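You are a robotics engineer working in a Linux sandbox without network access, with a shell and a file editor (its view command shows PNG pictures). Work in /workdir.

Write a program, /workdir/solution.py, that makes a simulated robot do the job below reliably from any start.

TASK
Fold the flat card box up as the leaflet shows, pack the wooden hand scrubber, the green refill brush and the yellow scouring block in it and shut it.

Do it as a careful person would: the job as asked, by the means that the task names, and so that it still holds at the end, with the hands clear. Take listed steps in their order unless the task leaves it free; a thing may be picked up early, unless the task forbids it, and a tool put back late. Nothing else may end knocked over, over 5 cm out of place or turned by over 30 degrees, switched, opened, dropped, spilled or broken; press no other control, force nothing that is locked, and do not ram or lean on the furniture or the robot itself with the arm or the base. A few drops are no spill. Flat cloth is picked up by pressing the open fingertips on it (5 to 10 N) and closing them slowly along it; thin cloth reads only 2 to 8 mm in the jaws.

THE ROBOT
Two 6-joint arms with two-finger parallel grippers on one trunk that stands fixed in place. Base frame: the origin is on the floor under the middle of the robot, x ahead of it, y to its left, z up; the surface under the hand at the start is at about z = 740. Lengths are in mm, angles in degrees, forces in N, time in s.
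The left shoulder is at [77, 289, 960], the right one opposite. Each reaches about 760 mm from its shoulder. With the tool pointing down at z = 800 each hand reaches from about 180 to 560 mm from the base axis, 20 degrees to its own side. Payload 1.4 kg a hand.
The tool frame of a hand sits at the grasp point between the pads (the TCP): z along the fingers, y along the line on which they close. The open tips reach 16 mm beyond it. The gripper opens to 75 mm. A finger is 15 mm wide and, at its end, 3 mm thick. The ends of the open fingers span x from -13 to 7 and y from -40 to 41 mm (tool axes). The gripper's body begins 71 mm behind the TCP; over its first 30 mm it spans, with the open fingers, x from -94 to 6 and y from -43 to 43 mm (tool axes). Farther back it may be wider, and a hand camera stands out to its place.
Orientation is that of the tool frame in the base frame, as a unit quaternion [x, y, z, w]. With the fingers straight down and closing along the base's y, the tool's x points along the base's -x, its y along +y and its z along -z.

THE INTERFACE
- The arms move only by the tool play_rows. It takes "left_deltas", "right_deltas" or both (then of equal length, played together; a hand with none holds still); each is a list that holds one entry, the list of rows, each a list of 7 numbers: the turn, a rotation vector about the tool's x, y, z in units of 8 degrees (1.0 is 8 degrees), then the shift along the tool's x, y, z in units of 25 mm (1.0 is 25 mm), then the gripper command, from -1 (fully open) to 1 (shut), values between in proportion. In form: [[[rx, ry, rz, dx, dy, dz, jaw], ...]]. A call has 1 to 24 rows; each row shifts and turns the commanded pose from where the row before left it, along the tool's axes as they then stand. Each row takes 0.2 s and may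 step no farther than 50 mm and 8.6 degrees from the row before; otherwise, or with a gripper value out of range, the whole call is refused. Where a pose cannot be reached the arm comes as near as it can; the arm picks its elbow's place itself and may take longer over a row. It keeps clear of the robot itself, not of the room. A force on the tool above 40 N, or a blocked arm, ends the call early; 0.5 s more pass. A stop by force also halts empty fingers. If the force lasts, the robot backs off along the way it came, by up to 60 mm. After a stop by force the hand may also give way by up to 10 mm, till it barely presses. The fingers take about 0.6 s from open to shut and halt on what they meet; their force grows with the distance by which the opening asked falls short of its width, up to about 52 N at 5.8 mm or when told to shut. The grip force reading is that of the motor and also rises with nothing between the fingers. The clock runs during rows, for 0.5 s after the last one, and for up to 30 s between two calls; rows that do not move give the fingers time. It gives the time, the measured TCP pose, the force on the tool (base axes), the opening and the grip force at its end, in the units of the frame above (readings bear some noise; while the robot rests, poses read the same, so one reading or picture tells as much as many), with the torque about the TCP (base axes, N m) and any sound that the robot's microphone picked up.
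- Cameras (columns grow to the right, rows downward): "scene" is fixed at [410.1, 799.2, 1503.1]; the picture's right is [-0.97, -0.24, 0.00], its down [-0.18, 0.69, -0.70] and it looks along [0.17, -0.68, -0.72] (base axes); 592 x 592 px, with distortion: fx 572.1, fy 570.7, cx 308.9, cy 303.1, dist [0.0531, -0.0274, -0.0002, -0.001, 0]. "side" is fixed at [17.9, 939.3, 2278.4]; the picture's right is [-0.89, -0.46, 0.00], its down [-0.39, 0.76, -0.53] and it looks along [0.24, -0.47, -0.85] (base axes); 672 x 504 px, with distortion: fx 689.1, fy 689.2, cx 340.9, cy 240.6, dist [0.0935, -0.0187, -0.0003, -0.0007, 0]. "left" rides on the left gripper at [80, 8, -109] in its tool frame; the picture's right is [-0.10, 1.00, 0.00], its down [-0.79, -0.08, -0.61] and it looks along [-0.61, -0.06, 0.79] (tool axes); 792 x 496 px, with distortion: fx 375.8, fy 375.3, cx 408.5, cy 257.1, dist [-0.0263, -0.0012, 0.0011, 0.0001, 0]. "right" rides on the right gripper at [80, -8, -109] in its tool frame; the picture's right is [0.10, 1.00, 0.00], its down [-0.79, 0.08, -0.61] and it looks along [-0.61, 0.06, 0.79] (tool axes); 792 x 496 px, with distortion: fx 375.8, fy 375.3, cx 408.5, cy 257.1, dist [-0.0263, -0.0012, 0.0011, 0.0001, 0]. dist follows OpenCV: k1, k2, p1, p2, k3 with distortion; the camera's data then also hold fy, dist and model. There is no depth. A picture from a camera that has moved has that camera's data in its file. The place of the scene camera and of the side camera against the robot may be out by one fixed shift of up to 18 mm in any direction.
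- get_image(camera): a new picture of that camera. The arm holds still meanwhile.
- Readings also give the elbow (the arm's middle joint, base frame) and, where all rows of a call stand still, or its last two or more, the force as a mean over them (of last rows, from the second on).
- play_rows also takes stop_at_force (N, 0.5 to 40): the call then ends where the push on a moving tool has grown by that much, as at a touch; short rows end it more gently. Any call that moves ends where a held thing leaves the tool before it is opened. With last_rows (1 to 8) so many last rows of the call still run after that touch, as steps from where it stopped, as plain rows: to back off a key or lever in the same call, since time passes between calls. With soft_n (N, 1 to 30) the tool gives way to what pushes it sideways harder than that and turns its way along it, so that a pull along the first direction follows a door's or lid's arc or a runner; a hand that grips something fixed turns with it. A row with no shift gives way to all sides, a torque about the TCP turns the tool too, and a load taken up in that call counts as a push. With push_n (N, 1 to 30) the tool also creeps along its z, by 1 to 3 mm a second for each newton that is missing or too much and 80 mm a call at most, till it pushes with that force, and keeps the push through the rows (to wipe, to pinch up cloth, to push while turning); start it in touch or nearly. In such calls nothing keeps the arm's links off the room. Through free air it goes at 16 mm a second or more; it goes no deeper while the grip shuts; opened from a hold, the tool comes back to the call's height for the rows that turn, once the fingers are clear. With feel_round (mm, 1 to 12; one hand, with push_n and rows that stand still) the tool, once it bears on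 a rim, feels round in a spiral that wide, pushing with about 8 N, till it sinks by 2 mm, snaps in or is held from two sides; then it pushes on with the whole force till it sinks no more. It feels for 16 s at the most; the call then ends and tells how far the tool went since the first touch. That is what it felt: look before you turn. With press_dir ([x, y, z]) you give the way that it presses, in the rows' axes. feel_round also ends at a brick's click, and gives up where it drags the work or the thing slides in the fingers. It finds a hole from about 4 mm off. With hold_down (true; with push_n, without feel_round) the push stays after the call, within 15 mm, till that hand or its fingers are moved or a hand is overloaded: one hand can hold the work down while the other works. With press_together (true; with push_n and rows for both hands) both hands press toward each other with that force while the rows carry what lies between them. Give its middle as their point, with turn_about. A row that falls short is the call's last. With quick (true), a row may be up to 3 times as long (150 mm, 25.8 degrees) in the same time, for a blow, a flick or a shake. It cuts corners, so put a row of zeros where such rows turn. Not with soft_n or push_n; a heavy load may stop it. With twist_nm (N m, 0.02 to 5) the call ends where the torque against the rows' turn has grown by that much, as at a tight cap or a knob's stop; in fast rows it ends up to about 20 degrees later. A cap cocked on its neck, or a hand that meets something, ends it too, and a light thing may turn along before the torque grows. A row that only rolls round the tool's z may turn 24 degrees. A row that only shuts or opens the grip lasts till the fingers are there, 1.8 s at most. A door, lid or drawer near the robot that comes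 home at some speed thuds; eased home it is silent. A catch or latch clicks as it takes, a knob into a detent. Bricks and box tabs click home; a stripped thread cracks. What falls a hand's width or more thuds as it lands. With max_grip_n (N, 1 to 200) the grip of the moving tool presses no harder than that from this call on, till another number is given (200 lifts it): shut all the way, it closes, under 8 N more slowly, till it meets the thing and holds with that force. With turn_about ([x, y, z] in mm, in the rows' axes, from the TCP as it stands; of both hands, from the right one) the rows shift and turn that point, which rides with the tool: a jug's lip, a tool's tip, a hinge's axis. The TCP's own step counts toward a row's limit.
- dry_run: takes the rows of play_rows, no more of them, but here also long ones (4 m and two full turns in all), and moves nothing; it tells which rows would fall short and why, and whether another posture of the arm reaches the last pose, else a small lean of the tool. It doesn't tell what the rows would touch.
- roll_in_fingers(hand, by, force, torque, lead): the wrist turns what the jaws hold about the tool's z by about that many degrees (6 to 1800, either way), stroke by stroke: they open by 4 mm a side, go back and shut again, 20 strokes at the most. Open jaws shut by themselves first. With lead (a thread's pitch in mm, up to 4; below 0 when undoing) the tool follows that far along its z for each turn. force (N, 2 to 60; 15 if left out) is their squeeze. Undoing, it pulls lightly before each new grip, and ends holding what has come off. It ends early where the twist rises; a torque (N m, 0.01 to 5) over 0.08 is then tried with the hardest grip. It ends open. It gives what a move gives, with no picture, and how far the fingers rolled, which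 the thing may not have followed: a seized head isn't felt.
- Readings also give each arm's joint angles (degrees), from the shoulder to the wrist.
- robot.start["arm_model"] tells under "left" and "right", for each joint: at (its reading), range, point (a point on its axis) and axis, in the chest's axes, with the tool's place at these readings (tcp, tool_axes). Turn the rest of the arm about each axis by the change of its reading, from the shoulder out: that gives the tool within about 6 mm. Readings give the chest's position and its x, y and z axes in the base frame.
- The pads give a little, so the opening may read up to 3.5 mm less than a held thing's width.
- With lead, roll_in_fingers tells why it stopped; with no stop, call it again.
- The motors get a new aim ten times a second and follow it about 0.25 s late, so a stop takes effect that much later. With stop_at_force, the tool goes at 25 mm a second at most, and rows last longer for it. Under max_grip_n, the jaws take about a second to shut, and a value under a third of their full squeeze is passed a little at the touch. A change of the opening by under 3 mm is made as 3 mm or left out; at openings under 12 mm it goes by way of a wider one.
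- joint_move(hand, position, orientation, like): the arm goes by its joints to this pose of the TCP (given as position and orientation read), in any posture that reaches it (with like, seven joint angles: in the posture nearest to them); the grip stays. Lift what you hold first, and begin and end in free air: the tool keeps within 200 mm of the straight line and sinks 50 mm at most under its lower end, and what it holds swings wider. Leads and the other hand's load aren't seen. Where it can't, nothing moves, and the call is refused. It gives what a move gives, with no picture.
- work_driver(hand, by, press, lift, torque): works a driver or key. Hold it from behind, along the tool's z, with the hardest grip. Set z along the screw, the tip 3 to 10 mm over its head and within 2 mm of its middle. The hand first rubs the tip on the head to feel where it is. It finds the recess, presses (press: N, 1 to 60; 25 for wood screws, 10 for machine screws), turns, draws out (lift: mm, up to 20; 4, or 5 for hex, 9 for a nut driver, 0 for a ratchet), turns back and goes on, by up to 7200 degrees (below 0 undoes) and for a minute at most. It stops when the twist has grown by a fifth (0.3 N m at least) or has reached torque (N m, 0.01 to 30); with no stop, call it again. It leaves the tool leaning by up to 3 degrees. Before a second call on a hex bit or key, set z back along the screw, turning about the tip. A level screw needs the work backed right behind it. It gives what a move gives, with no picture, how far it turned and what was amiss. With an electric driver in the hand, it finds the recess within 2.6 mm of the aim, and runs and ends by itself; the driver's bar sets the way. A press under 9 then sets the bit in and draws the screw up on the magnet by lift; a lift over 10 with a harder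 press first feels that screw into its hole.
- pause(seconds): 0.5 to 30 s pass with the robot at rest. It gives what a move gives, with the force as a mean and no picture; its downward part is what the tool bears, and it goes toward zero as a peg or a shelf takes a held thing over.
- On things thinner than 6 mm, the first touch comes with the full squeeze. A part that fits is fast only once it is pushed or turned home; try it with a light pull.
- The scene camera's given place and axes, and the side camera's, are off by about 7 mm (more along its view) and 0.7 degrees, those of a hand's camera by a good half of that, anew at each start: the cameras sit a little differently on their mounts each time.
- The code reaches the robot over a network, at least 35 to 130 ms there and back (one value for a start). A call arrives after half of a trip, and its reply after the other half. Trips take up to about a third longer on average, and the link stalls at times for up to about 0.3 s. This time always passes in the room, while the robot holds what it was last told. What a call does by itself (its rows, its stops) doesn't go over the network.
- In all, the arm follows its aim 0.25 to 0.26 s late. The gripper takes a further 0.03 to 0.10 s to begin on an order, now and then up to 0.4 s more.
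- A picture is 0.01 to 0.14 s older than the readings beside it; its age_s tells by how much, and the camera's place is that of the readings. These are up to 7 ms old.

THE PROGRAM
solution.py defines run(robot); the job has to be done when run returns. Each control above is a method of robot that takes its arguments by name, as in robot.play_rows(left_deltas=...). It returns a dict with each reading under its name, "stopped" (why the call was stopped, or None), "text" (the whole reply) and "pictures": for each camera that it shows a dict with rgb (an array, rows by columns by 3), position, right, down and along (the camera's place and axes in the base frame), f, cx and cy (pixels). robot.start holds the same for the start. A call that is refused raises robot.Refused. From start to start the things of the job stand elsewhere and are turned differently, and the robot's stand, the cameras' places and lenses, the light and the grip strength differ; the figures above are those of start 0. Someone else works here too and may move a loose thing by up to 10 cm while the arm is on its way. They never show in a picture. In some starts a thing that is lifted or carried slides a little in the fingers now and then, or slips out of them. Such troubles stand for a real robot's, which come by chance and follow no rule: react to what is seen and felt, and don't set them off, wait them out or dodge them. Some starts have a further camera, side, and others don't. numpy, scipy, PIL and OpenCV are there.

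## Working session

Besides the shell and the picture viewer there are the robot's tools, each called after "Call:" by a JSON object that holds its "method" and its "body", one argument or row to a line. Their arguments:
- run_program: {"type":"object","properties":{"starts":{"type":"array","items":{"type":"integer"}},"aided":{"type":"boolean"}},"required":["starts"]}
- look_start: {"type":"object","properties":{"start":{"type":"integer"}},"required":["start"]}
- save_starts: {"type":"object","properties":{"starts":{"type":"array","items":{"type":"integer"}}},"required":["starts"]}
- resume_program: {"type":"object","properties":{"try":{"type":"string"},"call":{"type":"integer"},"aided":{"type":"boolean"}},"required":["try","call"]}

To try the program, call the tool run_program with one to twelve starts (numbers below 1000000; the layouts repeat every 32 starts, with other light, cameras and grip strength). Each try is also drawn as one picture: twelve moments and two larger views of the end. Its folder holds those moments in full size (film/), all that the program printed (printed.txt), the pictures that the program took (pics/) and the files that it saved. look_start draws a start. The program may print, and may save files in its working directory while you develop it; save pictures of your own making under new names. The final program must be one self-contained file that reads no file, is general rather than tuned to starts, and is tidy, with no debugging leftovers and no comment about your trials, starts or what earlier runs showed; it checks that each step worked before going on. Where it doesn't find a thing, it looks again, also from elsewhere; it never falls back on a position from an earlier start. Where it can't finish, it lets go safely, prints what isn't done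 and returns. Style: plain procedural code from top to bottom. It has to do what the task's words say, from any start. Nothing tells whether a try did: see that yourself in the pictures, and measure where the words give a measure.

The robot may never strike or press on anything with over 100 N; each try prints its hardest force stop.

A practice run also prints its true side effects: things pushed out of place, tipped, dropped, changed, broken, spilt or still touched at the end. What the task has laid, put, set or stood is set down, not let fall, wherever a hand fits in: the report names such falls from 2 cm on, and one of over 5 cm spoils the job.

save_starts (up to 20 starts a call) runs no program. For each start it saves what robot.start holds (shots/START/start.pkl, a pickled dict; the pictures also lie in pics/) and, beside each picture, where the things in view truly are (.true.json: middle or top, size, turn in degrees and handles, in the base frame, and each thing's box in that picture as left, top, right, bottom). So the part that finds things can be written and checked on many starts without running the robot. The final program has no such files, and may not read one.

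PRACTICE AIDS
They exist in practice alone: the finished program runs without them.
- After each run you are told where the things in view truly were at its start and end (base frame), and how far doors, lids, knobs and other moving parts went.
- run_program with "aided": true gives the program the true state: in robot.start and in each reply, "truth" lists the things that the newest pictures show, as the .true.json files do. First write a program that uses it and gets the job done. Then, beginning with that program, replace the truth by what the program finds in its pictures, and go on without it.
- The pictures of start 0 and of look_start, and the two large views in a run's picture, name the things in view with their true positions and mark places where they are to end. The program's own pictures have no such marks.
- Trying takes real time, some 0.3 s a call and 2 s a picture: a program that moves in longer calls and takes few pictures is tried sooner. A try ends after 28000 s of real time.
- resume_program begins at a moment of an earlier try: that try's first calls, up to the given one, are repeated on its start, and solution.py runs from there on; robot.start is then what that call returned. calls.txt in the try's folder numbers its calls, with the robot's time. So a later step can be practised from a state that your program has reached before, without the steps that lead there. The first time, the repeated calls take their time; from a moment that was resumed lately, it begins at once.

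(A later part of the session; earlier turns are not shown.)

```bash
cd /workdir && sed -n 235,295p runs/070_start337/log.txt | cut -c1-250; cat dev/j_look.py; cat dev/g_see.py
```

```text
  place [310 270 -84] -4.36
  place [350 250 -92] -4.84
  place [530 220  90] -0.56
  route [274.4 196.  -83.1] [530 220  90] [ 0.  -0.4  1. ] [20. 25. 37. 56. 81. 71. 64. 42. 33. 37. 54. 59.]
  carry left left side [30.   0.1 14.4  0.9] 2 -0.01
  #81 glance left 72/83 at 273 195 -84 err [ 1.1  0.7 -0.4  0.8]
 [1N 2.0] [1N 2.0] [1N 2.0] [3N 2.0]    led tip [-97.2  33.8  72.6] F [3. 4. 4.]
  #82 look 0.90 at 397 211 6 err [ 5.1  1.1 -0.1  0.1] LS=90 RS=90 LF=87 RF=89 LB=90 RB=91 FW=90 WT=84(81) IW=96 BW=34 LW=89(92)
  carry left left side [30.  -0.2 -0.1 -0.5] 2 -0.0
  #83 glance left 84/86 at 397 209 5 err [ 5.4 -0.7 -0.5 -0.1]
 [4N 2.0] [3N 2.0] [2N 2.0] [1N 2.0] [0N 2.0]    led tip [-96.8  31.3  68.4] F [3. 4. 0.]
  #84 look 0.77 at 526 224 90 err [ 2.6  0.5 -0.9  0.1] LS=90 RS=90 LF=87 RF=89 LB=90(87) RB=91(87) FW=90 WT=84(81) IW=96 BW=34 LW=88
== right lid wing 167 left [  7.8  -0.2   0.9 211.3  38.    0.4] -0.55
  #85 glance right 70/88 at 528 225 90 err [ 4.2  1.3 -0.7 -0.1]
    holds tip [-16.6 206.7   7.9] F [-3. -0. 25.]
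  #86 glance left 70/77 at 526 227 91 err [ 2.4  2.8  0.5 -0.5]
    table tip [142.4 211.8   0.9] F [ 0. -3.  9.]
    bears tip [138.  212.6   1. ] F [11. -2.  4.]
    pried err [ 2.3  2.8  0.5 -0.5] LB=87 RB=87 WT=81 LW=92 RW=21 tip [157.7 217.5  32.3] F [-2.  4.  1.]
    table tip [144.8 210.6   2.7] F [ 2. -3. 10.]
    bears tip [123.7 220.8   4.7] F [ 2. -1. -2.]
 [7 3.0N r32] [28 1.7N r35] [42 2.3N r34] [51 3.0N r34] [60 3.8N r34] [72 4.6N r33] [91 4.7N r33] [111 4.3N r33] [131 3.1N r33] [149 3.2N r33] [168 2.6N r33]    over err [ 2.3  2.8  0.6 -0.5] LB=87 RB=87 WT=81 LW=92 RW=167 tip [ 60.2 218.3  12. ] F [
  #89 look 0.89 at 528 223 91 err [ 4.2 -0.9 -0.2 -0.5] LS=90 RS=90 LF=87 RF=89 LB=90(87) RB=91(87) FW=90 WT=84(81) IW=96 BW=34 LW=89(92) RW=91
CHECKPOINT 6 1635.6 real 2185 cpu 170 ['225236', '206900']
  in place base -2.44
  place [390 110  -8] -2.0
  place [390 110 -24] -2.0
  place [390 110   8] -2.0
  place [370  70 -16] -2.0
  place [370  70   0] -2.0
  place [370 150 -16] -2.0
  place [370 150   0] -0.47
  route [527.9 223.2  90.6] [370 150   0] [ 0.5 -1.  -0.7] [63. 47. 35. 28. 25. 25. 27. 31. 40. 51. 66. 70.]
  carry left left side [30.  -0.2 -0.1 -0.5] 4 -0.0
  #90 glance left 54/62 at 531 222 91 err [ 6.7 -2.   0.  -0.4]
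 [0N 2.0] [1N 2.0] [1N 2.0] [1N 2.0] [2N 2.0] [2N 2.0] [2N 2.0] [1N 2.0]    led tip [-94.3  29.   70.3] F [ 3. -0. -2.]
  #91 look 0.24 at 341 120 1 err [-15.1 -28.8   1.1  58.8] LS=90 RS=90 LF=87 RF=89 LB=90(86) RB=91 FW=90 WT=84(81) IW=96 BW=59(33) LW=42(92) RW=72(92)
  #92 look 0.18 at 348 264 -38 err [ -8.2 115.1 -37.3  36.1] LS=90 RS=90 LF=87 RF=89 LB=90(86) RB=91 FW=90 WT=84(81) IW=96 BW=36(33) LW=89(92) RW=83(92)
  #93 look 0.19 at 351 145 -3 err [-5.4 -3.6 -2.3 54.1] LS=90 RS=90 LF=87 RF=89 LB=90 RB=91(87) FW=90 WT=84(81) IW=96 BW=54 LW=66(92) RW=73
PRINT the box is not to be seen as it should be
  #94 look 0.27 at 338 125 0 err [-18.4 -24.4   0.4  45.2] LS=90 RS=90 LF=87 RF=89 LB=90(86) RB=91 FW=90 WT=84(81) IW=96 BW=45(33) LW=46(92) RW=92
  #95 look 0.16 at 350 251 -38 err [ -6.6 102.  -37.6  34.8] LS=90 RS=90 LF=87 RF=89 LB=90(86) RB=91 FW=90 WT=84(81) IW=96 BW=35 LW=89(92) RW=98(92)
  #96 look 0.19 at 356 153 -4 err [-0.6  4.2 -3.2 36. ] LS=90 RS=90 LF=87 RF=89 LB=90 RB=91(87) FW=90 WT=84(81) IW=96 BW=36 LW=90 RW=88
PRINT the box is not to be seen as it should be
  #97 look 0.19 at 342 258 -39 err [-14.5 109.  -39.2  38.5] LS=90 RS=90 LF=87 RF=89 LB=90(86) RB=91 FW=90 WT=84(81) IW=96 BW=38(33) LW=29(92) RW=38(92)
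  #98 look 0.16 at 353 158 -4 err [-3.8  8.9 -4.  37.4] LS=90 RS=90 LF=87 RF=89 LB=90 RB=91(87) FW=90 WT=84(81) IW=96 BW=37 LW=90 RW=86
  #99 look 0.08 at 340 83 -1 err [-16.5 -66.1  -0.3  16.8] LS=90 RS=90 LF=87 RF=89 LB=90(86) RB=91 FW=90 WT=84(81) IW=96 BW=17(33) LW=117(92) RW=0(92)
PRINT the box is not to be seen as it should be
  #100 look 0.19 at 352 154 -3 err [-4.6  4.5 -2.4 34.5] LS=90 RS=90 LF=87 RF=89 LB=90 RB=91(87) FW=90 WT=84(81) IW=96 BW=35 LW=89(92) RW=79
  #101 look 0.25 at 338 118 0 err [-18.6 -31.5   0.3  50. ] LS=90 RS=90 LF=87 RF=89 LB=90(86) RB=91 FW=90 WT=84(81) IW=96 BW=50(33) LW=47(92) RW=92
  #102 look 0.18 at 352 270 -36 err [ -4.7 121.1 -36.   34.4] LS=90 RS=90 LF=87 RF=89 LB=90(86) RB=91 FW=90 WT=84(81) IW=96 BW=34 LW=48(92) RW=75(92)
PRINT the box is not to be seen as it should be
  #103 look 0.20 at 344 123 -0 err [-13.  -26.4   0.   45.8] LS=90 RS=90 LF=87 RF=89 LB=90(86) RB=91 FW=90 WT=84(81) IW=96 BW=46(33) LW=39(92) RW=95(92)
  #104 look 0.20 at 362 297 -35 err [  5.8 147.3 -35.   34. ] LS=90 RS=90 LF=87 RF=89 LB=90(86) RB=91 FW=90 WT=84(81) IW=96 BW=34 LW=55(92) RW=39(92)
  #105 look 0.10 at 356 163 -5 err [-0.7 14.3 -4.9 35. ] LS=90 RS=90 LF=87 RF=89 LB=90 RB=91(87) FW=90 WT=84(81) IW=96 BW=35 LW=88(92) RW=92
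PRINT the box is not to be seen as it should be. Not done: laying the tray down, folding the flap in, packing, shutting the lid


# ---------------------------------------------------------------- keeping track of the box

ANGLES = np.arange(0, 113, 4)
LOOKS = [(-10, 30, 0, 340), (-30, 15, 50, 400), (10, 40, -50, 400)]


def track(views, box, unsure):
    """Fits the box to the views; the creases just worked are searched over their whole range. Gives the state and
    the share of its silhouette that was found."""
    place = dict(x=12, y=12, yaw=5)
    box = fit_box(views, box, place, reaches=(20, 14, 10, 7))[0]
    for names, angles in unsure:
        box = scan_angles(views, box, names, angles)
    loose = {name: 5 for name in sorted(S['loose']) if box[name] != 0}
    box, _, _, found = fit_box(views, box, {**place, **loose}, reaches=(10, 7, 5, 4, 4))
    if box['tip']:
        box['tip'] = box['back wall'] = (box['tip'] + box['back wall']) / 2
    return box, sum(f.sum() for f in found) / (sum(len(f) for f in found) + 1)


def look(begin=0):
    """Finds the box anew with both hands' cameras, from other places if need be. A lid may have sprung open."""
    S['loose'].update(name for names, _ in S['unsure'] for name in names)
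    guesses = [S['box']] + [state(SPRUNG)] * int(S['box']['lid'] > 45)
    shown = [(box, S['loose'] | {'base'}) for box in guesses]
    shown += [(with_angles(S['box'], names, angle), names) for names, angles in S['unsure'] for angle in angles[[0, -1]]]
    points = np.vstack([apply(T, RIM[name]) for box, names in shown for name, T in panel_poses(box).items() if name in names])
    every = [([name], ANGLES) for name in PANELS if name in S['loose']]
    for wanted in np.roll(LOOKS, -begin, 0):
        left = viewpoint('left', points, wanted)
        right = viewpoint('right', points, wanted, arm_balls('left', left, 75))
        travel('right', right, 0)
        travel('left', left, 0)
        views = [take_view(h) for h in HANDS]
        debug_views(views, True)
        fits = [track(views, guess, S['unsure']) for guess in guesses]
        if max(fits, key=second)[1] < .75:
            fits += [track(views, locate_box(views, guess, 125, 40), S['unsure']) for guess in guesses]
        box, share = max(fits, key=second)
        if share < .55:
            box, share = max((box, share), track(views, box, S['unsure'] + every), key=second)
        debug_box('look %.2f' % share, box)
        if share > .55:
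            S.update(box=box, unsure=[])
            return
    raise Setback('the box is not to be seen as it should be')


def approach(h, T, distance, gap):
    """Goes to within this distance of a pose and makes sure from there that the box is where it was. A poor view is
    not heeded again where a proper look has since found the box unmoved."""
    travel(h, joints(h, stand_off(h, T, distance)), gap)
    view, place = take_view(h), blank_pose()[:3, 3]
    box, _, _, (found,) = fit_box([view], S['box'], dict(x=4, y=4, yaw=2))
    debug_views([view], None)
    debug_box('glance %s %d/%d' % (h, found.sum(), len(found)), box, False)
    if (len(found) <= 25 or found.mean() > .3) and norm(blank_pose(box)[:3, 3] - place) < 12:
        S['box'] = box
    elif norm(place - S['doubted']) > 6:
        S['doubted'] = place
        raise Setback('the box has moved')


# ---------------------------------------------------------------- pictures

def camera_pose(picture):
    T = shift(picture['position'])
    T[:3, :3] = Rotation.from_matrix(np.transpose([picture[axis] for axis in ('right', 'down', 'along')])).as_matrix()
    return T


def pixels(view, X, pose=None):
    """Where points appear in a view."""
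    X = apply(inv(view['pose'] if pose is None else pose), X)
    x, y = np.moveaxis(np.clip(X[..., :2] / np.maximum(X[..., 2:], 1), -2, 2), -1, 0)
    k1, k2, p1, p2, k3 = view.get('dist', [0] * 5)
    r2 = np.minimum(x * x + y * y, 2)
    gain = 1 + r2 * (k1 + r2 * (k2 + r2 * k3))
    return vec(view['f'] * (x * gain + 2 * p1 * x * y + p2 * (r2 + 2 * x * x)) + view['cx'],
               view.get('fy', view['f']) * (y * gain + 2 * p2 * x * y + p1 * (r2 + 2 * y * y)) + view['cy'])


def sample(image, at):
    return map_coordinates(image, [at[..., 1], at[..., 0]], order=1)


def make_view(picture, pose):
    """Adds the brightness, two colour measures that shade leaves alone, and where no arm is in the way."""
    red, green, blue = np.moveaxis(np.log(cv2.GaussianBlur(picture['rgb'].astype(np.float32), (0, 0), .9) + 8), -1, 0)
    view = dict(picture, pose=pose, light=green.copy(), warm=red - green, tone=green - .45 * red - .55 * blue)
    view['open'] = np.pad(np.ones(np.array(red.shape) - 6, np.float32), 3)
    for h in HANDS:
        middles, radii = arm_balls(h, S[h]['q'], opening(h))
        for X, at, r in zip(apply(inv(pose), middles), pixels(view, middles), radii):
            if X[2] > r + 30 and norm(X[:2]) < 1.6 * X[2]:
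                cv2.circle(view['open'], at.astype(int).tolist(), int(view['f'] * (r + 6) / X[2]) + 2, 0, -1)
    return view


def take_picture(camera):
    reply = S['robot'].get_image(camera=camera)
    listen(reply)
    return reply['pictures'][camera]


def take_view(h):
    picture = take_picture(h)
    return dict(make_view(picture, true_pose(h) @ S[h]['mount']), hand=h, q=S[h]['q'])


def peak(strength, offsets):
    """For each row, the place and the height of its highest hump."""
    top = strength.max(1)
    weights = np.maximum(strength - .6 * top[:, None], 0) * (np.abs(offsets - offsets[strength.argmax(1), None]) < 3)
    return weights @ offsets / (weights.sum(1) + 1e-9), top


def robust_step(J, miss, scale, sigma, prior, spread):
    """The step that best takes out these misses and the priors' misses, heedless of outliers, with its covariance."""
    step = np.zeros(len(prior))
    for widen in (3, 2, 1.4, 1, 1, 1):
        weights = 1 / (1 + ((miss - J @ step) / (scale * widen))**2)**2 / sigma**2
        covariance = inv(J.T @ (J * weights[:, None]) + np.diag(spread**-2.))
        step = covariance @ (J.T @ (weights * miss) + prior / spread**2)
    return step, covariance


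# ---------------------------------------------------------------- finding the box in pictures

WIDE = (20, 14, 10, 7, 5, 4, 4)  # pixels searched for an edge, round by round


def panel_model(name):
    """The planes that bound a panel, and points with their directions along its rim."""
    corners = np.c_[PANELS[name][3], np.zeros(len(PANELS[name][3]))]
    planes, points, ways = [(0, 0, 1, -CARD), (0, 0, -1, 0)], [], []
    for a, b in zip(corners, np.roll(corners, -1, 0)):
        way = (b - a) / norm(b - a)
        planes.append((way[1], -way[0], 0, way[0] * a[1] - way[1] * a[0]))
        for X in a + np.arange(4, norm(b - a) - 3, 7)[:, None] * way:
            on_tab = X[1] < -187 and 33 < abs(X[0]) < 74
            if not on_tab:
                points.append(X)
                ways.append(way)
    return np.array(planes, float), np.array(points), np.array(ways)


MODELS = {name: panel_model(name) for name in PANELS}


def cast(eye, targets, poses):
    """How far along the way from the eye to each target the box is met (1 at the target), and its normal there."""
    depth, normals = np.full(len(targets), np.inf), np.zeros((len(targets), 3))
    for name, T in poses.items():
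        planes = MODELS[name][0] @ inv(T)
        rate = (targets - eye) @ planes[:, :3].T + 1e-9
        t = -(planes[:, :3] @ eye + planes[:, 3]) / rate
        enter = np.where(rate < 0, t, 0)
        near = enter.max(1)
        met = (near < np.where(rate > 0, t, np.inf).min(1)) & (near < depth)
        depth[met], normals[met] = near[met], planes[enter[met].argmax(1), :3]
    return depth, normals


def box_edges(view, box, names=PANELS):
    """Points of the box's edges that a view should show: their panel, place on the blank, place in the room, the way
    across the edge (outward on the silhouette), and whether they are on the silhouette."""
    poses, eye = panel_poses(box), view['pose'][:3, 3]
    rims = [(name, z) for name in names for z in (0, CARD / 2, CARD)]
    panel = np.concatenate([[list(PANELS).index(name)] * len(MODELS[name][1]) for name, _ in rims])
    flat = np.vstack([MODELS[name][1] + z * UP for name, z in rims])
    X = np.vstack([apply(poses[name], MODELS[name][1] + z * UP) for name, z in rims])
    across = np.cross(X - eye, np.vstack([MODELS[name][2] @ poses[name][:3, :3].T for name, _ in rims]))
    steep = norm(across) / norm(X - eye) > .25
    across /= norm(across)[:, None]
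    shown = steep & (sample(view['open'], pixels(view, X)) > .99)
    panel, flat, X, across = panel[shown], flat[shown], X[shown], across[shown]
    depth, normals = cast(eye, (X + np.multiply.outer([-4, -.4, .4, 4], across)).reshape(-1, 3), poses)
    met, normals = np.isfinite(depth).reshape(4, -1), normals.reshape(4, -1, 3)
    behind = (np.minimum(depth, 9).reshape(4, -1) - 1) * norm(X - eye)
    middle = flat[:, 2] == CARD / 2
    on_table = eye[0] + (X[:, 0] - eye[0]) * (eye[2] - TABLE) / np.maximum(eye[2] - X[:, 2], 1) > S['edge'] + 5
    outer = ~middle & on_table & (met[0] == met[1]) & (met[2] == met[3]) & (met[1] != met[2])
    inner = middle & met.all(0) & (np.abs(behind[1:3].min(0)) < 5) & ((normals[0] * normals[3]).sum(1) < .8)
    across[met[3]] *= -1
    return [part[outer | inner] for part in (panel, flat, X, across, outer)]


def edge_profiles(view, X, across, outer, reach):
    """The edges' pixels and normals, offsets along these, and how strong an edge there is at each (1 is plain)."""
    at = pixels(view, X)
    normal = pixels(view, X + across) - at
    normal /= norm(normal)[:, None]
    offsets = np.arange(-reach - 2, reach + 2.1, .5)
    grid = at[:, None] + offsets[:, None] * normal[:, None] + np.multiply.outer([-2, 0, 2], normal[:, None, ::-1] * [1, -1])
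    tone, light, free = (sample(view[key], grid).mean(0) for key in ('tone', 'light', 'open'))
    strength = np.where(outer[:, None], (tone[:, :-8] - tone[:, 8:]) / .06, np.abs(light[:, :-8] - light[:, 8:]) / .2)
    return at, normal, offsets[4:-4], strength * (np.minimum(free[:, :-8], free[:, 8:]) > .99)


def fit_box(views, box, spreads, camera_spread=(1.5, .3), reaches=(14, 10, 7, 5, 4, 4)):
    """Adjusts the named values of the box's state, each within its spread, and the cameras' poses to the pictures.
    Gives the state, the cameras' poses, the covariance and, for each view, which silhouette points were found."""
    keys, prior = list(spreads), np.array([box[key] for key in spreads], float)
    n, about = len(keys), np.array([0, 0, 150.])
    spread = np.r_[list(spreads.values()), np.tile(np.repeat(camera_spread, 3), len(views))]
    x = np.zeros(len(spread))
    for reach in reaches:
        varied = {**box, **dict(zip(keys, (prior + x[:n] + np.eye(n + 1, n, -1) * .1).T))}
        poses = np.stack([np.broadcast_to(T, (n + 1, 4, 4)) for T in panel_poses(varied).values()], 1)
        rows, found = [], []
        for i, view in enumerate(views):
            own = slice(n + 6 * i, n + 6 * i + 6)
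            cameras = [view['pose'] @ nudge(x[own] + step, about) for step in np.eye(7, 6, -1) * .1]
            view = dict(view, pose=cameras[0])
            panel, flat, X, across, outer = box_edges(view, {**box, **dict(zip(keys, prior + x[:n]))})
            at, normal, offsets, strength = edge_profiles(view, X, across, outer, reach)
            miss, top = peak(strength * (1 - .3 * (offsets / reach)**2), offsets)
            J = np.zeros((len(X), len(x)))
            moved = np.einsum('knij,nj->kni', poses[1:, panel, :3], np.c_[flat, np.ones(len(X))])
            J[:, :n] = ((pixels(view, moved) - at) * normal).sum(-1).T * 10
            J[:, own] = ((pixels(view, X, np.array(cameras[1:])) - at) * normal).sum(-1).T * 10
            rows.append((J[top > .5], miss[top > .5], np.where(outer, 1, 2.5)[top > .5]))
            found.append(((top > .5) & (np.abs(miss) < 2))[outer])
        J, miss, loose = join(*rows)
        step, covariance = robust_step(J, miss, max(reach / 3, 1.5) * np.sqrt(loose), 1.5 * loose, -x, spread)
        x += step
    cameras = [view['pose'] @ nudge(x[n + 6 * i:n + 6 * i + 6], about) for i, view in enumerate(views)]
    return {**box, **dict(zip(keys, prior + x[:n]))}, cameras, covariance, found


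def with_angles(box, names, angles):
    """The state with these creases at one angle, or at one each."""
    return {**box, **dict(zip(names, np.broadcast_to(angles, len(names))))}


def scan_angles(views, box, names, angles):
    """The state, of those with the creases at these angles, in which their panels' edges stand out best."""
    moving = [name for name, (parent, *_) in PANELS.items() if name in names or parent in names or 'tip' in names]
    scores = np.zeros(len(angles))
    for i, angle in enumerate(angles):
        for view in views:
            _, _, X, across, outer = box_edges(view, with_angles(box, names, angle), moving)
            scores[i] += (np.minimum(edge_profiles(view, X, across, outer, 3)[3].max(1, initial=0), 1.2) - .45).sum()
    return with_angles(box, names, angles[scores.argmax()])


def locate_box(views, box, shifts, turns):
    """The state, of those shifted and turned by so much, whose silhouette parts card from table best."""
    probes = []
    for view in views:
        eye, poses = view['pose'][:3, 3], panel_poses(box)
        X = apply(blank_pose(box), np.mgrid[-210:211:15, -250:381:15, 3:4].reshape(3, -1).T)
        met = np.isfinite(cast(eye, X, poses)[0]).reshape(29, -1).astype(np.uint8)
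        band = cv2.morphologyEx(met, cv2.MORPH_GRADIENT, np.ones((5, 5))).ravel() > 0
        probes.append((apply(inv(blank_pose(box)), X[band]), met.ravel()[band] * 2. - 1))

    def score(P):
        total = 0
        for view, (X, sign) in zip(views, probes):
            at = pixels(view, apply(blank_pose(dict(zip(PLACE, P.T))), X))
            tone, free = sample(view['tone'], at), sample(view['open'], at) * (sample(view['light'], at) > 3.7)
            level = (tone * free).sum(1, keepdims=True) / (free.sum(1, keepdims=True) + 1)
            total = total + (np.clip(tone - level, -.04, .04) * free) @ sign
        return total

    steps = np.arange(-shifts, shifts + 1, 25)
    grid = vec(*np.meshgrid(steps, steps, np.arange(-turns, turns + 1, 10))).reshape(-1, 3) + [box['x'], box['y'], box['yaw']]
    scores = np.concatenate([score(part) for part in np.array_split(grid, len(grid) // 500 + 1)])
    best, _ = max((search(score, P - [25, 25, 10], P + [25, 25, 10]) for P in grid[np.argsort(-scores)[:3]]), key=second)
    return {**box, 'x': best[0], 'y': best[1], 'yaw': wrap(best[2])}
```

```bash
cd /workdir/dev && cat h_start.py && cat off.py
```

```text
# ---------------------------------------------------------------- learning the hands' errors and the room

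FINGER_OUTLINE = np.array([(10.43, 65.19, -67.67), (8.59, 44.35, -12.76), (8.06, 39.81, 15.39), (6.82, 37.48, 15.48),
                           (-4.24, 37.41, 15.2), (-38.49, 37.6, -28.85)])  # open jaws, tool frame
FINGER_SPANS = [(.35, .9, 8), (.1, .92, 8), (.35, .65, 2), (.2, .8, 4), (.05, .6, 8)]
CAL_SPREAD = np.array([.6, .6, .6, 3, 2, 3, 12, 12, 8, 1.5, 1.5, 1.5])
CAL_VIEWS = [  # point of the blank; the camera's lean ahead, lean to its own side, roll and distance
    ((0, 60), (-10, 30, 0, 330)), ((-40, -40), (10, 5, -60, 220)), ((40, 120), (-35, 15, 50, 220)),
    ((0, 60), (0, 55, 40, 380)), ((0, 140), (20, 35, -20, 230)), ((40, -30), (-25, -15, 10, 220)),
    ((0, 40), (-35, 40, -50, 270))]


def fit_mount(view, mount):
    """The camera's pose in the tool frame, from the open fingers' outline, and the share of that which was found."""
    ways = np.repeat(np.diff(FINGER_OUTLINE, axis=0), [n for *_, n in FINGER_SPANS], 0)
    X = np.vstack([np.linspace(a + (b - a) * t0, a + (b - a) * t1, n)
                   for a, b, (t0, t1, n) in zip(FINGER_OUTLINE, FINGER_OUTLINE[1:], FINGER_SPANS)])
    sign = np.repeat([1, -1], len(X))
    X, ways = np.vstack([X, X * [1, -1, 1]]), np.vstack([ways, ways * [1, -1, 1]])
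    grey, x = cv2.GaussianBlur(view['rgb'].mean(2), (0, 0), .7), np.zeros(6)
    for reach in (30, 15, 8, 5, 3, 3):
        poses = np.array([nudge(x + step, mount[:3, 3]) @ mount for step in np.eye(7, 6, -1) * .1])
        at, *moved = pixels(view, X, poses)
        normal = (pixels(view, X + ways / 100, poses[0]) - at)[:, ::-1] * [-1, 1]
        normal *= (sign / norm(normal))[:, None]
        offsets = np.arange(-reach - 1.5, reach + 1.6, .25)
        level = sample(grey, at[:, None] + offsets[:, None] * normal[:, None])
        inside, outside = level[:, :-12], level[:, 12:]
        miss, top = peak((outside - inside) * (inside < np.maximum(60, .6 * outside)), offsets[6:-6])
        J = ((np.array(moved) - at) * normal).sum(-1).T * 10
        x += robust_step(J[top > 18], miss[top > 18], max(reach / 3, 1), .5, -x, np.repeat([10, .5], 3))[0]
    return np.mean((top > 18) & (np.abs(miss) < .7)), nudge(x, mount[:3, 3]) @ mount


def find_blank(views):
    """The flat blank's state, wherever it lies, and the number of its outline's points that were found."""
    def found(box):
        return sum(fit_box([view], locate_box([view], box, 50, 10), {}, (15, 3), WIDE)[3][0].sum() for view in views)

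    flat = dict.fromkeys(['tip', *list(PANELS)[1:]], 0.)
    boxes = [locate_box(views, dict(flat, x=430, y=100, yaw=yaw), 275, 40) for yaw in (0, 90, 180, -90)]
    return max(((box, found(box)) for box in boxes), key=second)


def viewpoint(h, points, wanted, other=None):
    """Joint angles that show the camera these points, as near as can be to the wanted leans, roll and distance."""
    points = np.reshape(points, (-1, 3))
    wanted = np.r_[np.multiply(wanted, [1, SIDE[h], SIDE[h], 1]), 20]

    def poses(P):
        return shift(points.mean(0)) @ leaning(P) @ shift(vec(0, 0, -P[..., 3])) @ ry(P[..., 4]) @ shift(-S[h]['mount'][:3, 3])

    def score(P):
        q, X = joints(h, poses(P)), apply(inv(poses(P) @ S[h]['mount']), points)
        across, down = np.abs(X[..., 0] / X[..., 2]), X[..., 1] / X[..., 2]
        beside_fingers = across - .1 - .7 * down
        shown = np.clip(np.min([.98 - across, down + .64, .28 - down, beside_fingers], 0) / .05, -1, 1).mean(1)
        return (3 * merit(q, clearance(h, q, 75, other=other), 50) + 10 * shown
                - (((P - wanted) / (30, 30, 60, 80, 10))**2).sum(1))

    return joints(h, poses(search(score, wanted - [45, 45, 130, 20, 12], wanted + [45, 45, 130, 150, 12])[0]))


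def fit_arms(sightings):
    """Fits both arms' errors and the blank's place to sightings of hand, joints, camera pose over the blank and its
    covariance. Gives the sightings' misses in standard deviations."""
    noise, about = np.diag(np.repeat([1.2, .35], 3)**2), shift([0, 0, 150])

    def misses(x):
        B, cal, rows = blank_pose(dict(zip(PLACE, x[24:]))), dict(left=x[:12], right=x[12:24]), []
        for h, q, camera, covariance in sightings:
            D = inv(B @ camera @ about) @ true_pose(h, q, cal[h]) @ S[h]['mount'] @ about
            rows.append(np.linalg.solve(np.linalg.cholesky(covariance + noise), np.r_[D[:3, 3], turn_of(D)]))
        return np.array(rows)

    x = np.r_[S['left']['cal'], S['right']['cal'], [S['box'][key] for key in PLACE]]
    x = least_squares(lambda x: np.r_[misses(x).ravel(), x[:24] / np.tile(CAL_SPREAD, 2)], x, loss='soft_l1').x
    S['left']['cal'], S['right']['cal'] = x[:12], x[12:24]
    S['box'].update(zip(PLACE, x[24:]))
    return np.abs(misses(x)).max(1)


def calibrate():
    """Looks at the flat blank from many postures. Gives the views, or None if they disagree."""
    sightings, views, best = [], [], {h: 0 for h in HANDS}
    for h, series in (('left', CAL_VIEWS[:3]), ('right', CAL_VIEWS), ('left', CAL_VIEWS[3:])):
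        park(OTHER[h])
        for point, wanted in series:
            travel(h, viewpoint(h, apply(blank_pose(), [*point, 0]), wanted), 75)
            view = take_view(h)
            share, mount = fit_mount(view, inv(read_pose(h)) @ camera_pose(view))
            if share > best[h]:
                best[h], S[h]['mount'] = share, mount
            fits = [fit_box([view], box, {}, (15, 3), WIDE) for box in (S['box'], locate_box([view], S['box'], 100, 30))]
            box, (camera,), covariance, (found,) = max(fits, key=lambda fit: fit[3][0].sum())
            debug('  cal view', h, found.sum(), len(found), np.sqrt(np.diag(covariance)), 'mount', round(share, 2))
            if found.sum() > max(40, .6 * len(found)):
                sightings.append((h, view['q'], inv(blank_pose(box)) @ camera, covariance))
                views.append(dict(view, rgb=None, tone=None))
                misses = fit_arms(sightings)
    enough = all(sum(view['hand'] == h for view in views) >= 4 for h in HANDS)
    debug('cal', S['left']['cal'], S['right']['cal'], len(views), misses)
    if enough and (misses > 4).sum() < 3:
        return [dict(view, pose=blank_pose() @ camera) for view, (_, _, camera, _), miss in zip(views, sightings, misses) if miss < 4]


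def footprint(box, names=PANELS):
    """The cells of the grid over which these panels are."""
    cells = np.zeros(GRID.shape[:2], np.uint8)
    for name, T in panel_poses(box).items():
        if name in names:
            corners = apply(T, [(*corner, 0) for corner in PANELS[name][3]])
            cv2.fillConvexPoly(cells, cell_of(corners)[:, ::-1].round().astype(np.int32), 1)
    return cells > 0


def survey(views):
    """Maps the table's near edge and how far each place is from anything but bare table."""
    blank = footprint(S['box'])
    near = distance_transform_edt(~blank) * 5
    tints = []
    for view in views:
        at, eye = pixels(view, GRID), view['pose'][:3, 3]
        warm = sample(view['warm'], at)
        shown = (sample(view['open'], at) > .99) & (sample(view['light'], at) > 3.5) & (norm(GRID - eye) < 2.7 * (eye[2] - TABLE))
        ring = shown & (near > 15) & (near < 90) & (GRID[..., 0] > 330)
        if ring.sum() > 100:
            tints.append(np.ma.array(warm - np.percentile(warm[ring], 70), mask=~shown))
    tint = np.ma.median(np.ma.array(tints), 0)
    wood = np.ma.masked_where((near < 15) | (np.abs(GRID[..., 1] - 75) > 400), tint > -.07)
    rows = binary_opening(wood.filled(False).sum(1) > np.maximum(.4 * wood.count(1), 15), iterations=2)
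    S['edge'] = GRID[rows.argmax(), 0, 0]
    free = (near < 6) | (GRID[..., 0] < S['edge'] + 15)
    bare = binary_opening(binary_closing((np.abs(tint + .02) < .1).filled(False) | free), iterations=6) | free
    low = np.min([norm(GRID - S[name][:3, 3]) for name in ITEMS], 0) < 140
    S['clutter'] = [(height, np.maximum(distance_transform_edt(free) * 5 - 5, 0)) for height, free in ((26, bare), (60, bare | low))]
    debug('edge', S['edge'])


def start_up(robot):
    S.update(robot=robot, attempt=0, clicks=0, clutter=[], edge=0, loose=set(), unsure=[], doubted=0, seated=False,
             vacant=[], fallen={}, packed=False)
    for h in HANDS:
        S[h] = dict(cal=np.zeros(12), load=np.zeros(6), gap=75)
    read(robot.start)
    pictures = robot.start['pictures']
    for h in HANDS:
        S[h].update(command=S[h]['q'], mount=inv(read_pose(h)) @ camera_pose(pictures[h]))
    views = [make_view(pictures[camera], camera_pose(pictures[camera])) for camera in ('scene', 'left')]
    for _ in range(3):
        S['box'], found = find_blank(views)
        debug('blank', found, [round(S['box'][key]) for key in PLACE])
        views = found > 120 and calibrate()
        if views:
            break
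        for h in HANDS:
            travel(h, viewpoint(h, (430, 100 * SIDE[h], TABLE), (-10, 25, 0, 380), other_arm(h)))
        scene = take_picture('scene')
        views = [make_view(scene, camera_pose(scene)), take_view('left'), take_view('right')]
    else:
        raise Setback('the flat box was not found')
    new = []
    for name in ITEMS:
        new += find_item(name, new)
    for h, y in (('right', -120), ('left', 250)):
        park(OTHER[h])
        travel(h, viewpoint(h, vec([200, 200, 400, 400], y + np.array([-130, 130, -130, 130]), TABLE), (0, 10, 0, 380)), 0)
        new.append(take_view(h))
    scene = take_picture('scene')
    survey(views + new + [make_view(scene, camera_pose(scene))])
import pickle,sys,time,builtins
debug=lambda *a,**k:builtins.print(*a,**k)
show=debug_reply=debug_views=debug_box=checkpoint=lambda *a,**k:None
exec(''.join(open('/workdir/dev/'+f).read() for f in open('/workdir/dev/parts.txt').read().split()+['draw.py']))
np.set_printoptions(suppress=True,precision=1,linewidth=200)
for h in HANDS: S[h]=dict(cal=np.zeros(12),q=np.array([-30,0,95,70,90,0.]),gap=0,load=np.zeros(6))
S.update(attempt=0,clutter=[],edge=0,clicks=0,loose=set(),unsure=[],reply={h+'_finger_gap':0 for h in HANDS})
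FLAT={n:0. for n in PANELS if n!='base'}
S['box']=dict(x=400.,y=105.,yaw=-95.,tip=0.,**FLAT)
TRAY={**{n:90. for n in PANELS if 'side' in n or 'ear' in n},'front wall':90,'wall top':85,'inner wall':94}
```

```bash
cd /workdir/dev && sed -n 1,330p d_fold.py
```

```text
# ---------------------------------------------------------------- planning a stroke, holding the card down

GOOD = -1.  # the value of a plan that is good enough as the box lies


def poor():
    """The value below which a plan is not tried; it sinks with each attempt that has come to nothing."""
    return -2 - S['attempt'] / 8


def plan_stroke(h, poses, gaps, boxes, low, high, cost, skip=(), other=None):
    """The best parameters of a stroke. poses(P) gives the tool's pose at each of the box's states."""
    def score(P):
        T = poses(P[:, None])
        q = joints(h, T)
        jumps = np.abs(np.diff(q, axis=1)).max((1, 2)) > 120
        return (merit(q, clearance(h, q, gaps, boxes, other, skip, False), 5).min(1) - cost(P) - 3 * jumps
                + merit(joints(h, backed(T[:, [0, -1]], 50)), 99).min(1) / 2)

    return search(score, low, high)


def swept_balls(h, poses, gap, force=(0, 0, 0)):
    """The room that an arm takes in these poses, and where it is commanded to be to push with this force."""
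    q = joints(h, poses).reshape(-1, 6)
    middles, radii = arm_balls(h, np.vstack([q, q + load_for(h, q, force)]), gap)
    return middles.reshape(-1, 3), np.tile(radii, len(middles))


def off_table(points):
    return np.maximum(S['edge'] + 15 - points[..., 0], 0) / 10


def plan_hold(h, other, boxes, low, high, aim=(0, 0), leeway=(300, 300), height=CARD):
    """A pose over the blank in which the shut fingertips press down, clear of the other arm and of the panels.
    They must not lean far the way they close, or they catch the card."""
    touched = lying() if height == CARD else FRONT

    def poses(P):
        return shift(vec(P[..., 3], P[..., 4], height)) @ leaning(P) @ shift(-TIP)

    def score(P):
        T = blank_pose() @ poses(P)
        q = joints(h, T)
        every = np.repeat(q[:, None], np.broadcast(*boxes.values()).size, 1)
        tips = np.repeat(apply(T, TIP)[:, None, None], every.shape[1], 1)
        clear = np.minimum(clearance(h, every, 0, boxes, tips=False), box_distance(tips, boxes, touched)[..., 0] - 6).min(1)
        pressed = q + load_for(h, q, -24 * UP)
        strain = np.maximum(np.abs(pressed - q).max(1) / 14 - 1, 0) + 15 * np.maximum(np.abs(T[:, 2, 1]) - .53, 0)
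        middles, radii = arm_balls(h, np.array([q, pressed]), 0)
        clear = np.minimum(clear, (body_distance(middles) - radii).min((0, 2)) + 5)
        apart = (arm_distance(middles, other) - radii).min((0, 2))
        return (merit(q, np.minimum(clear, apart / 2)) + merit(joints(h, backed(T, 70)), 99) + merit(pressed, 99) / 2
                - norm(norm(slack(h, q))) / 25 + .25 - strain + np.minimum(apart / 60 - 1, 0) / 3 - off_table(apply(T, TIP))
                - (norm(P[:, :2]) / 100)**2 - norm((P[:, 3:] - aim) / leeway)**2)

    best, value = search(score, (-50, -50, -180, *low), (50, 50, 180, *high))
    return poses(best), value


def hold(h, spot, against=(0, 0, 0), force=20):
    approach(h, blank_pose() @ spot, 70, 0)
    S[h]['holds'] = T = blank_pose() @ spot
    go(h, backed(T, 6), exact=True)
    q = joints(h, T)
    load = load_for(h, q, -force * UP)
    felt = np.linalg.solve(jacobian(h, q, TIP).T, STIFFNESS * (load + np.clip(load, -FRICTION, FRICTION)))[:3]
    go(h, T, step=2, force=-force * min(1, 25 / norm(felt), 14 / np.abs(load).max()) * UP)
    if norm(against):
        follow(h, [q], load=S[h]['load'] + load_for(h, q, against))
    hand, share = S[h], min(1, 28 / norm(S['reply'][h + '_wrist_force']))
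    send(h, [hand['q'] + share * (hand['command'] - hand['q'])] * 2)
    show('holds', h)


def let_go(h):
    T = S[h].pop('holds')
    go(h, shift(4 * UP) @ T, step=2)
    go(h, stand_off(h, T, 70))


def ease_off(h, poses, gaps=None):
    follow(h, joints(h, poses), gaps, np.linspace(S[h]['load'], 0, len(poses) + 1)[1:])


def pusher(name, points, tilt, lean, flip, reach):
    """Poses in which the jaws close across a panel's crease and a fingertip is at the points. The wrist tilts
    outward and leans along the crease; reach is the fingertip's distance outward from the middle of the jaws."""
    out, sign = outward(name), np.where(flip > 0, 1, -1)
    R = rz(atand(out[1], out[0])) @ ry(tilt) @ rx(lean) @ rz(-90 * sign) @ DOWN
    return shift(points) @ R @ shift(-TIP - vec(0, sign * reach, 0))


def outward(name):
    return (blank_pose() @ CREASES[name])[:3, 0]


def bear(h, T, finger, out, push):
    """Sets a fingertip on the table outside its place in pose T and pushes it inward. Gives the table's felt height."""
    go(h, shift(5 * out + 5 * UP) @ T, exact=True)
    q = joints(h, shift(5 * out - 1.5 * UP) @ T)
    follow(h, [q], load=load_for(h, q, -3 * UP, finger))
    felt = shift((apply(true_pose(h), finger) - apply(T, finger)) * UP)
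    show('table', h, finger)
    q = joints(h, felt @ T)
    follow(h, [q, q], load=load_for(h, q, -push * out - [[2], [1]] * UP, finger), tail=1)
    show('bears', h, finger)
    return felt


def prying_cost(h, name, P, edge):
    """There must be bare table to start from, and neither touch nor push may be lost in the joints' friction."""
    lost, out = slack(h, joints(h, pusher(name, edge, P[..., 0], P[..., 1], P[..., 2], 37.5))), outward(name)
    return (off_table(edge + 8 * out) + np.maximum(1.5 - room_distance(edge + 15 * out) / 18, 0)
            + np.maximum(norm(out @ lost) - 9, 0) / 12 + np.maximum(norm(UP @ lost) - 11, 0) / 12)


def more_push():
    """Each new attempt pries harder, till the third."""
    return 1.5 * (S['attempt'] % 3)


def pry(h, name, P, edge, pushes):
    """Raises a flat panel's edge along these points: the outer finger bears on it and takes it along by friction."""
    out, pushes = outward(name), pushes + more_push()
    poses = pusher(name, edge, P[0], P[1], P[2], 37.5)
    finger = TIP + [0, 37.5 * np.sign(out @ poses[0][:3, 1]), 0]
    travel(h, joints(h, shift(5 * out + 35 * UP) @ poses[0]), 75)
    poses = bear(h, poses[0], finger, out, pushes[0]) @ poses
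    q = joints(h, np.concatenate([poses[1:], shift(np.outer([0, 10, 20, 30], out)) @ poses[-1]]))
    follow(h, q, load=load_for(h, q, -np.r_[pushes[1:], pushes[-1] / 2, 0, 0, 0][:, None] * out, finger))
    show('pried', h, finger, h)


# ---------------------------------------------------------------- the sides and the lid's wings

FLAPS = {}  # width, middle of the straight edge, room along it, where the other hand may hold
for hand_name in HANDS:
    near, far = sorted((-55 * SIDE[hand_name], 15 * SIDE[hand_name]))
    FLAPS[hand_name + ' side'] = 53.5, 0, 25, (near, -55), (far, 55)
    FLAPS[hand_name + ' lid wing'] = 45, -212 * SIDE[hand_name], 12, (near, 165), (far, 255)


def side_poses(name, P, a):
    """The parameters: tilt and lean while prying, which finger, place along the crease, tilt and lean while pushing."""
    points = face(name, state({name: a}), FLAPS[name][0] + np.interp(a, [0, 45], [-4, -12.5]), P[..., 3], .5)
    points[..., 2] = np.maximum(points[..., 2], TABLE + 1.5)
    return pusher(name, points, P[..., 4], P[..., 5], P[..., 2], 17)


def first_angle(name):
    """Where the finger starts behind a panel: on the table, unless the panel stands well up."""
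    return S['box'][name] - 22 if S['box'][name] > 35 else 0


def plan_side(h, name, goal):
    width, middle, room, *holding = FLAPS[name]
    a = np.array([0, 40, first_angle(name), 90, goal])
    used, out = np.arange(2 if a[2] else 0, 5), outward(name)
    run_up = shift(np.outer([6, 0, 0 if a[2] else 14, 0, 0], out))

    def poses(P):
        edge = face(name, state({name: a[:2]}), width, P[..., 3])
        prying = pusher(name, edge, P[..., 0], P[..., 1], P[..., 2], 37.5)
        return (run_up @ np.concatenate([prying, side_poses(name, P, a[2:])], -3))[..., used, :, :]

    def cost(P):
        prying = prying_cost(h, name, P, face(name, state({name: 0}), width, P[:, 3]))
        q = joints(h, poses(P[:, None]))
        middles, radii = arm_balls(h, q, 34)
        cramped = np.clip(46 - q[..., 2], 0, 20) / 15 + np.clip(10 - (body_distance(middles) - radii).min(-1), 0, 15) / 10
        return (((P - [8, 0, 0, middle, 38, 0]) / [30, 50, 99, 100, 50, 60])**2).sum(1) + prying * (not a[2]) + cramped.max(1)

    P, value = plan_stroke(h, poses, np.where(used < 2, 75, 34), state({name: a[used]}),
                           (6, -15, -1, middle - room, 25, -24), (16, 15, 1, middle + room, 45, 24), cost)
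    work = swept_balls(h, poses(P)[-2:], 34, -5 * out - 6 * UP)
    if not a[2]:
        work = join(work, swept_balls(h, poses(P)[:2], 75, -12 * out))
    aim, leeway = (0, P[3] * PANELS[name][1][0]), (300, 300 if a[2] else 100)
    spot, held = plan_hold(OTHER[h], work, state({name: a[2:]}), *holding, aim, leeway) if value > poor() else (None, 0)
    return value + held, h, P, spot


def pushed_angle(name, T, gap):
    """The angle to which the fingertips, at pose T, push a panel from its outer face; gap's sign picks the finger."""
    X = apply(inv(hinge(name)) @ T, [(x, gap / 2 + y * np.sign(gap), 15.5) for x in (-4.2, 6.8) for y in (0, 2.4)])
    return ((atand(X[:, 2], X[:, 0]) + 90) % 360 - 90 + atand(CARD / 2, norm(X[:, ::2]))).max()


def fold_side(name, goal, h, P, spot):
    """Gets a finger under the panel and pushes it over to the goal, from where it springs back."""
    finger, out, aim, felt = TIP + [0, 17 * np.sign(P[2]), 0], outward(name), first_angle(name), np.eye(4)
    hold(OTHER[h], spot, (3 + more_push()) * out)
    approach(h, side_poses(name, P, aim), 55, 34)
    ears = [ear for ear in EARS if PANELS[ear][0] == name and S['box'][ear] < 5]
    S['unsure'] = [([name], ANGLES)] + [(ears, np.arange(-36, 1, 4))] * bool(ears)
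    if S['box'][name] < 6:
        pry(h, name, P, face(name, state({name: np.linspace(0, 44, 8)}), FLAPS[name][0], P[3]), np.full(8, 10.))
    if aim:
        go(h, side_poses(name, P, aim), exact=True)
    else:
        start = shift(4 * out) @ side_poses(name, P, 0)
        travel(h, joints(h, shift(15 * out + 25 * UP) @ start), 34)
        felt = bear(h, start, finger, out, 5)
    force = 3
    for _ in range(16):
        aim = pushed_angle(name, inv(felt) @ true_pose(h), 2 * finger[1])
        debug(' [%.0f %.1fN r%.0f]' % (aim, force, norm(apply(inv(hinge(name)) @ inv(felt) @ true_pose(h), finger)[::2])), end='')
        if aim > goal - 2:
            break
        a = aim + min(goal - aim, 18) * np.array([1, 2, 3]) / 3
        ways = plane(name, state({name: a + np.interp(a, [0, 45], [40, 0])}))[:, :3, 2]
        force = push(h, felt @ side_poses(name, P, a), ways, force, most=12 if goal > 100 else 5, point=finger)
    show('over', h, finger, h)
    ease_off(h, side_poses(name, P, np.linspace(aim, min(aim, 90) - 20, 9)))
    set_gap(h, 60)
    back_off(h, 50)
    S['box'].update({name: max((aim - 18) * 2 / 3, 0), **dict.fromkeys(ears, -14)})
    let_go(OTHER[h])


# ---------------------------------------------------------------- the ears

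def ear_poses(name, P, a):
    """The shut fingertips go round low down, but lift the ear over the slots in the base. The parameters are the
    tool's leans and roll, at 0 and at 155."""
    low = apply(inv(CREASES[name]) @ CREASES[PANELS[name][0]], [6, 0, 0])[1]
    points = face(name, state({name: a}), 47, low, 4)
    points[..., 2] = TABLE + np.interp(a, [45, 95, 115, 150], [8.5, 20, 21, 12])
    late = np.clip(np.asarray(a) / 155, 0, 1)[..., None]
    return shift(points) @ leaning(P[..., :3] * (1 - late) + (P[..., 3:] + P[..., :3] * [0, 0, 1]) * late) @ shift(-TIP)


def plan_ear(h, name, goal):
    """The fingers must meet the ear at its lower edge: higher up they would push the side over instead."""
    a = np.array([-30, 0, 30, 55, 110, goal - 5])
    planes = plane(name, state({name: a, PANELS[name][0]: 88}))
    x0, x1, thick = finger_section(-29)
    corners = [(x, y, -29) for x in (x0, x1) for y in (-thick, thick)]

    def cost(P):
        spare = -apply(inv(planes) @ ear_poses(name, P[:, None], a), corners)[..., 2].max(2)
        return np.maximum([4, 11, 10, 5, -8, -2] - spare, 0).max(1) / 10 + ((P / [120, 120, 999, 90, 90, 400])**2).sum(1)

    P, value = plan_stroke(h, lambda P: ear_poses(name, P, a), 0, None, (-45, -45, -180, -40, -40, -120),
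                           (45, 45, 180, 40, 40, 120), cost, [name])
    work = swept_balls(h, ear_poses(name, P, a), 0, 4 * planes[:, :3, 2])
    spot, held = plan_hold(OTHER[h], work, state({name: a[1::2]}), (-70, -120), (70, 160)) if value > poor() else (None, 0)
    return value + held, h, P, spot


def fold_ear(name, goal, h, P, spot):
    a = np.linspace(S['box'][name] - 20, goal, 31)
    hold(OTHER[h], spot)
    approach(h, ear_poses(name, P, a[0]), 60, 0)
    S['unsure'] = [([PANELS[name][0]], ANGLES[14:25]), ([name], np.arange(-32, 113, 4))]
    path, ways, force = ear_poses(name, P, a), plane(name, state({name: a + 10}))[:, :3, 2], 0
    go(h, path[0], exact=True)
    for i in range(1, 31, 5):
        force = push(h, path[i:i + 5], ways[i:i + 5], force, most=6)
        debug(' [%.0f %.1fN]' % (a[i + 4], force), end='')
    show('over', h, TIP, h)
    ease_off(h, ear_poses(name, P, np.linspace(goal, 60, 14)))
    back_off(h, 60)
    S['box'][name] = 85
    let_go(OTHER[h])


# ---------------------------------------------------------------- the front wall

ROLL = np.array([  # angles of the three panels, fingertip from the inner wall's crease, tilt, opening
    (0, 0, 0, 42, 44, 0), (10, 13, 13, 38, 44, 0), (8, 29, 29, 16, 44, 0), (45, 23, 22, 12, 42, 20),
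    (90, 30, 10, 14, 40, 58), (90, 48, 17, 22, 40, 46), (90, 68, 27, 23, 38, 41), (90, 86, 37, 20, 32, 31),
    (90, 98, 47, 17, 22, 21), (90, 98, 62, 21, 12, 17), (90, 98, 54, 38, 0, 27)], float)
RAISED, ROLLED = 4, 10
FRONT = ('front wall', 'wall top', 'inner wall')
SEATED = dict(zip(FRONT, (90, 84, 96)))
RAISED_STATES = np.array([(wall, top, top / 3) for wall in range(0, 57, 4) for top in range(0, 25, 6)])
ROLLED_STATES = np.array([(wall, *top) for wall in range(34, 59, 6) for top in (
    (10, 0), (20, 2), (30, 3), (42, 4), (56, 4), (70, 4), (84, 6), (52, 18), (57, 35), (57, 51), (45, 66))]
                         + [(90, 70, 108), (90, 84, 96), (0, 0, 0), (4, 8, 0), (16, 8, 0)])


def roll_state(k):
    *angles, radius, tilt, gap = [np.interp(k, np.arange(len(ROLL)), column) for column in ROLL.T]
    return state(dict(zip(FRONT, angles))), radius, tilt, gap


def roll_poses(P, k):
    """The inner finger pushes the inner wall up and over, while the outer one comes to back the front wall.
    It keeps near the inner wall's crease, or that would take all the bend and leave the tabs too high. It rides up
    a wall that is raised for the first time, so it meets one raised before that much higher.
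    The parameters: tilt while prying, lean, which finger, place along the crease."""
    box, radius, tilt, gap = roll_state(k)
    radius = radius + np.interp(k, [RAISED, RAISED + 1], [8, 0]) * (roll_begin() == 3)
    points = face('inner wall', box, radius, P[..., 3], 1.5)
    points[..., 2] = np.maximum(points[..., 2], TABLE + 4)
    return pusher('front wall', points, tilt, P[..., 1], P[..., 2], -gap / 2)


def roll_begin():
    """Where in the roll the wall is taken up, as far as it has sprung back."""
    wall, *top = (S['box'][name] for name in FRONT)
    return 6 if wall > 30 and sum(top) > 75 else 3 if wall > 35 else 0


def roll_start(P, begin):
    out = outward('front wall')
    return shift(40 * out + 7 * UP if begin else 15 * out) @ roll_poses(P, np.full(1, begin))


def plan_roll(h, name, end):
    begin, flat = roll_begin(), state(dict.fromkeys(FRONT, np.zeros(1)))
    k = np.unique(np.clip([0, 2, 3, 5, 7, 10], begin, end))

    def poses(P):
        prying = pusher(name, face(name, flat, 110.7, P[..., 3]), P[..., 0], P[..., 1], P[..., 2], 37.5)
        return np.concatenate([roll_start(P, begin) if begin else prying, roll_poses(P, k)], -3)

    def cost(P):
        prying = prying_cost(h, name, P, face(name, flat, 110.7, P[:, 3]))
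        return (((P - [8, 0, 0, 0]) / [30, 40, 99, 60])**2).sum(1) + prying * (not begin)

    P, value = plan_stroke(h, poses, [ROLL[begin, 5] if begin else 75, *ROLL[k, 5]], roll_state(np.r_[begin, k])[0],
                           (6, -12, -1, -18), (16, 12, 1, 18), cost, FRONT)
    work = swept_balls(h, poses(P), 50, -5 * outward(name) - 2 * UP)
    spot, held = plan_hold(OTHER[h], work, roll_state(k[::2])[0], (-70, 0), (70, 55), (0, 15)) if value > poor() else (None, 0)
    return value + held, h, P, spot, end
```

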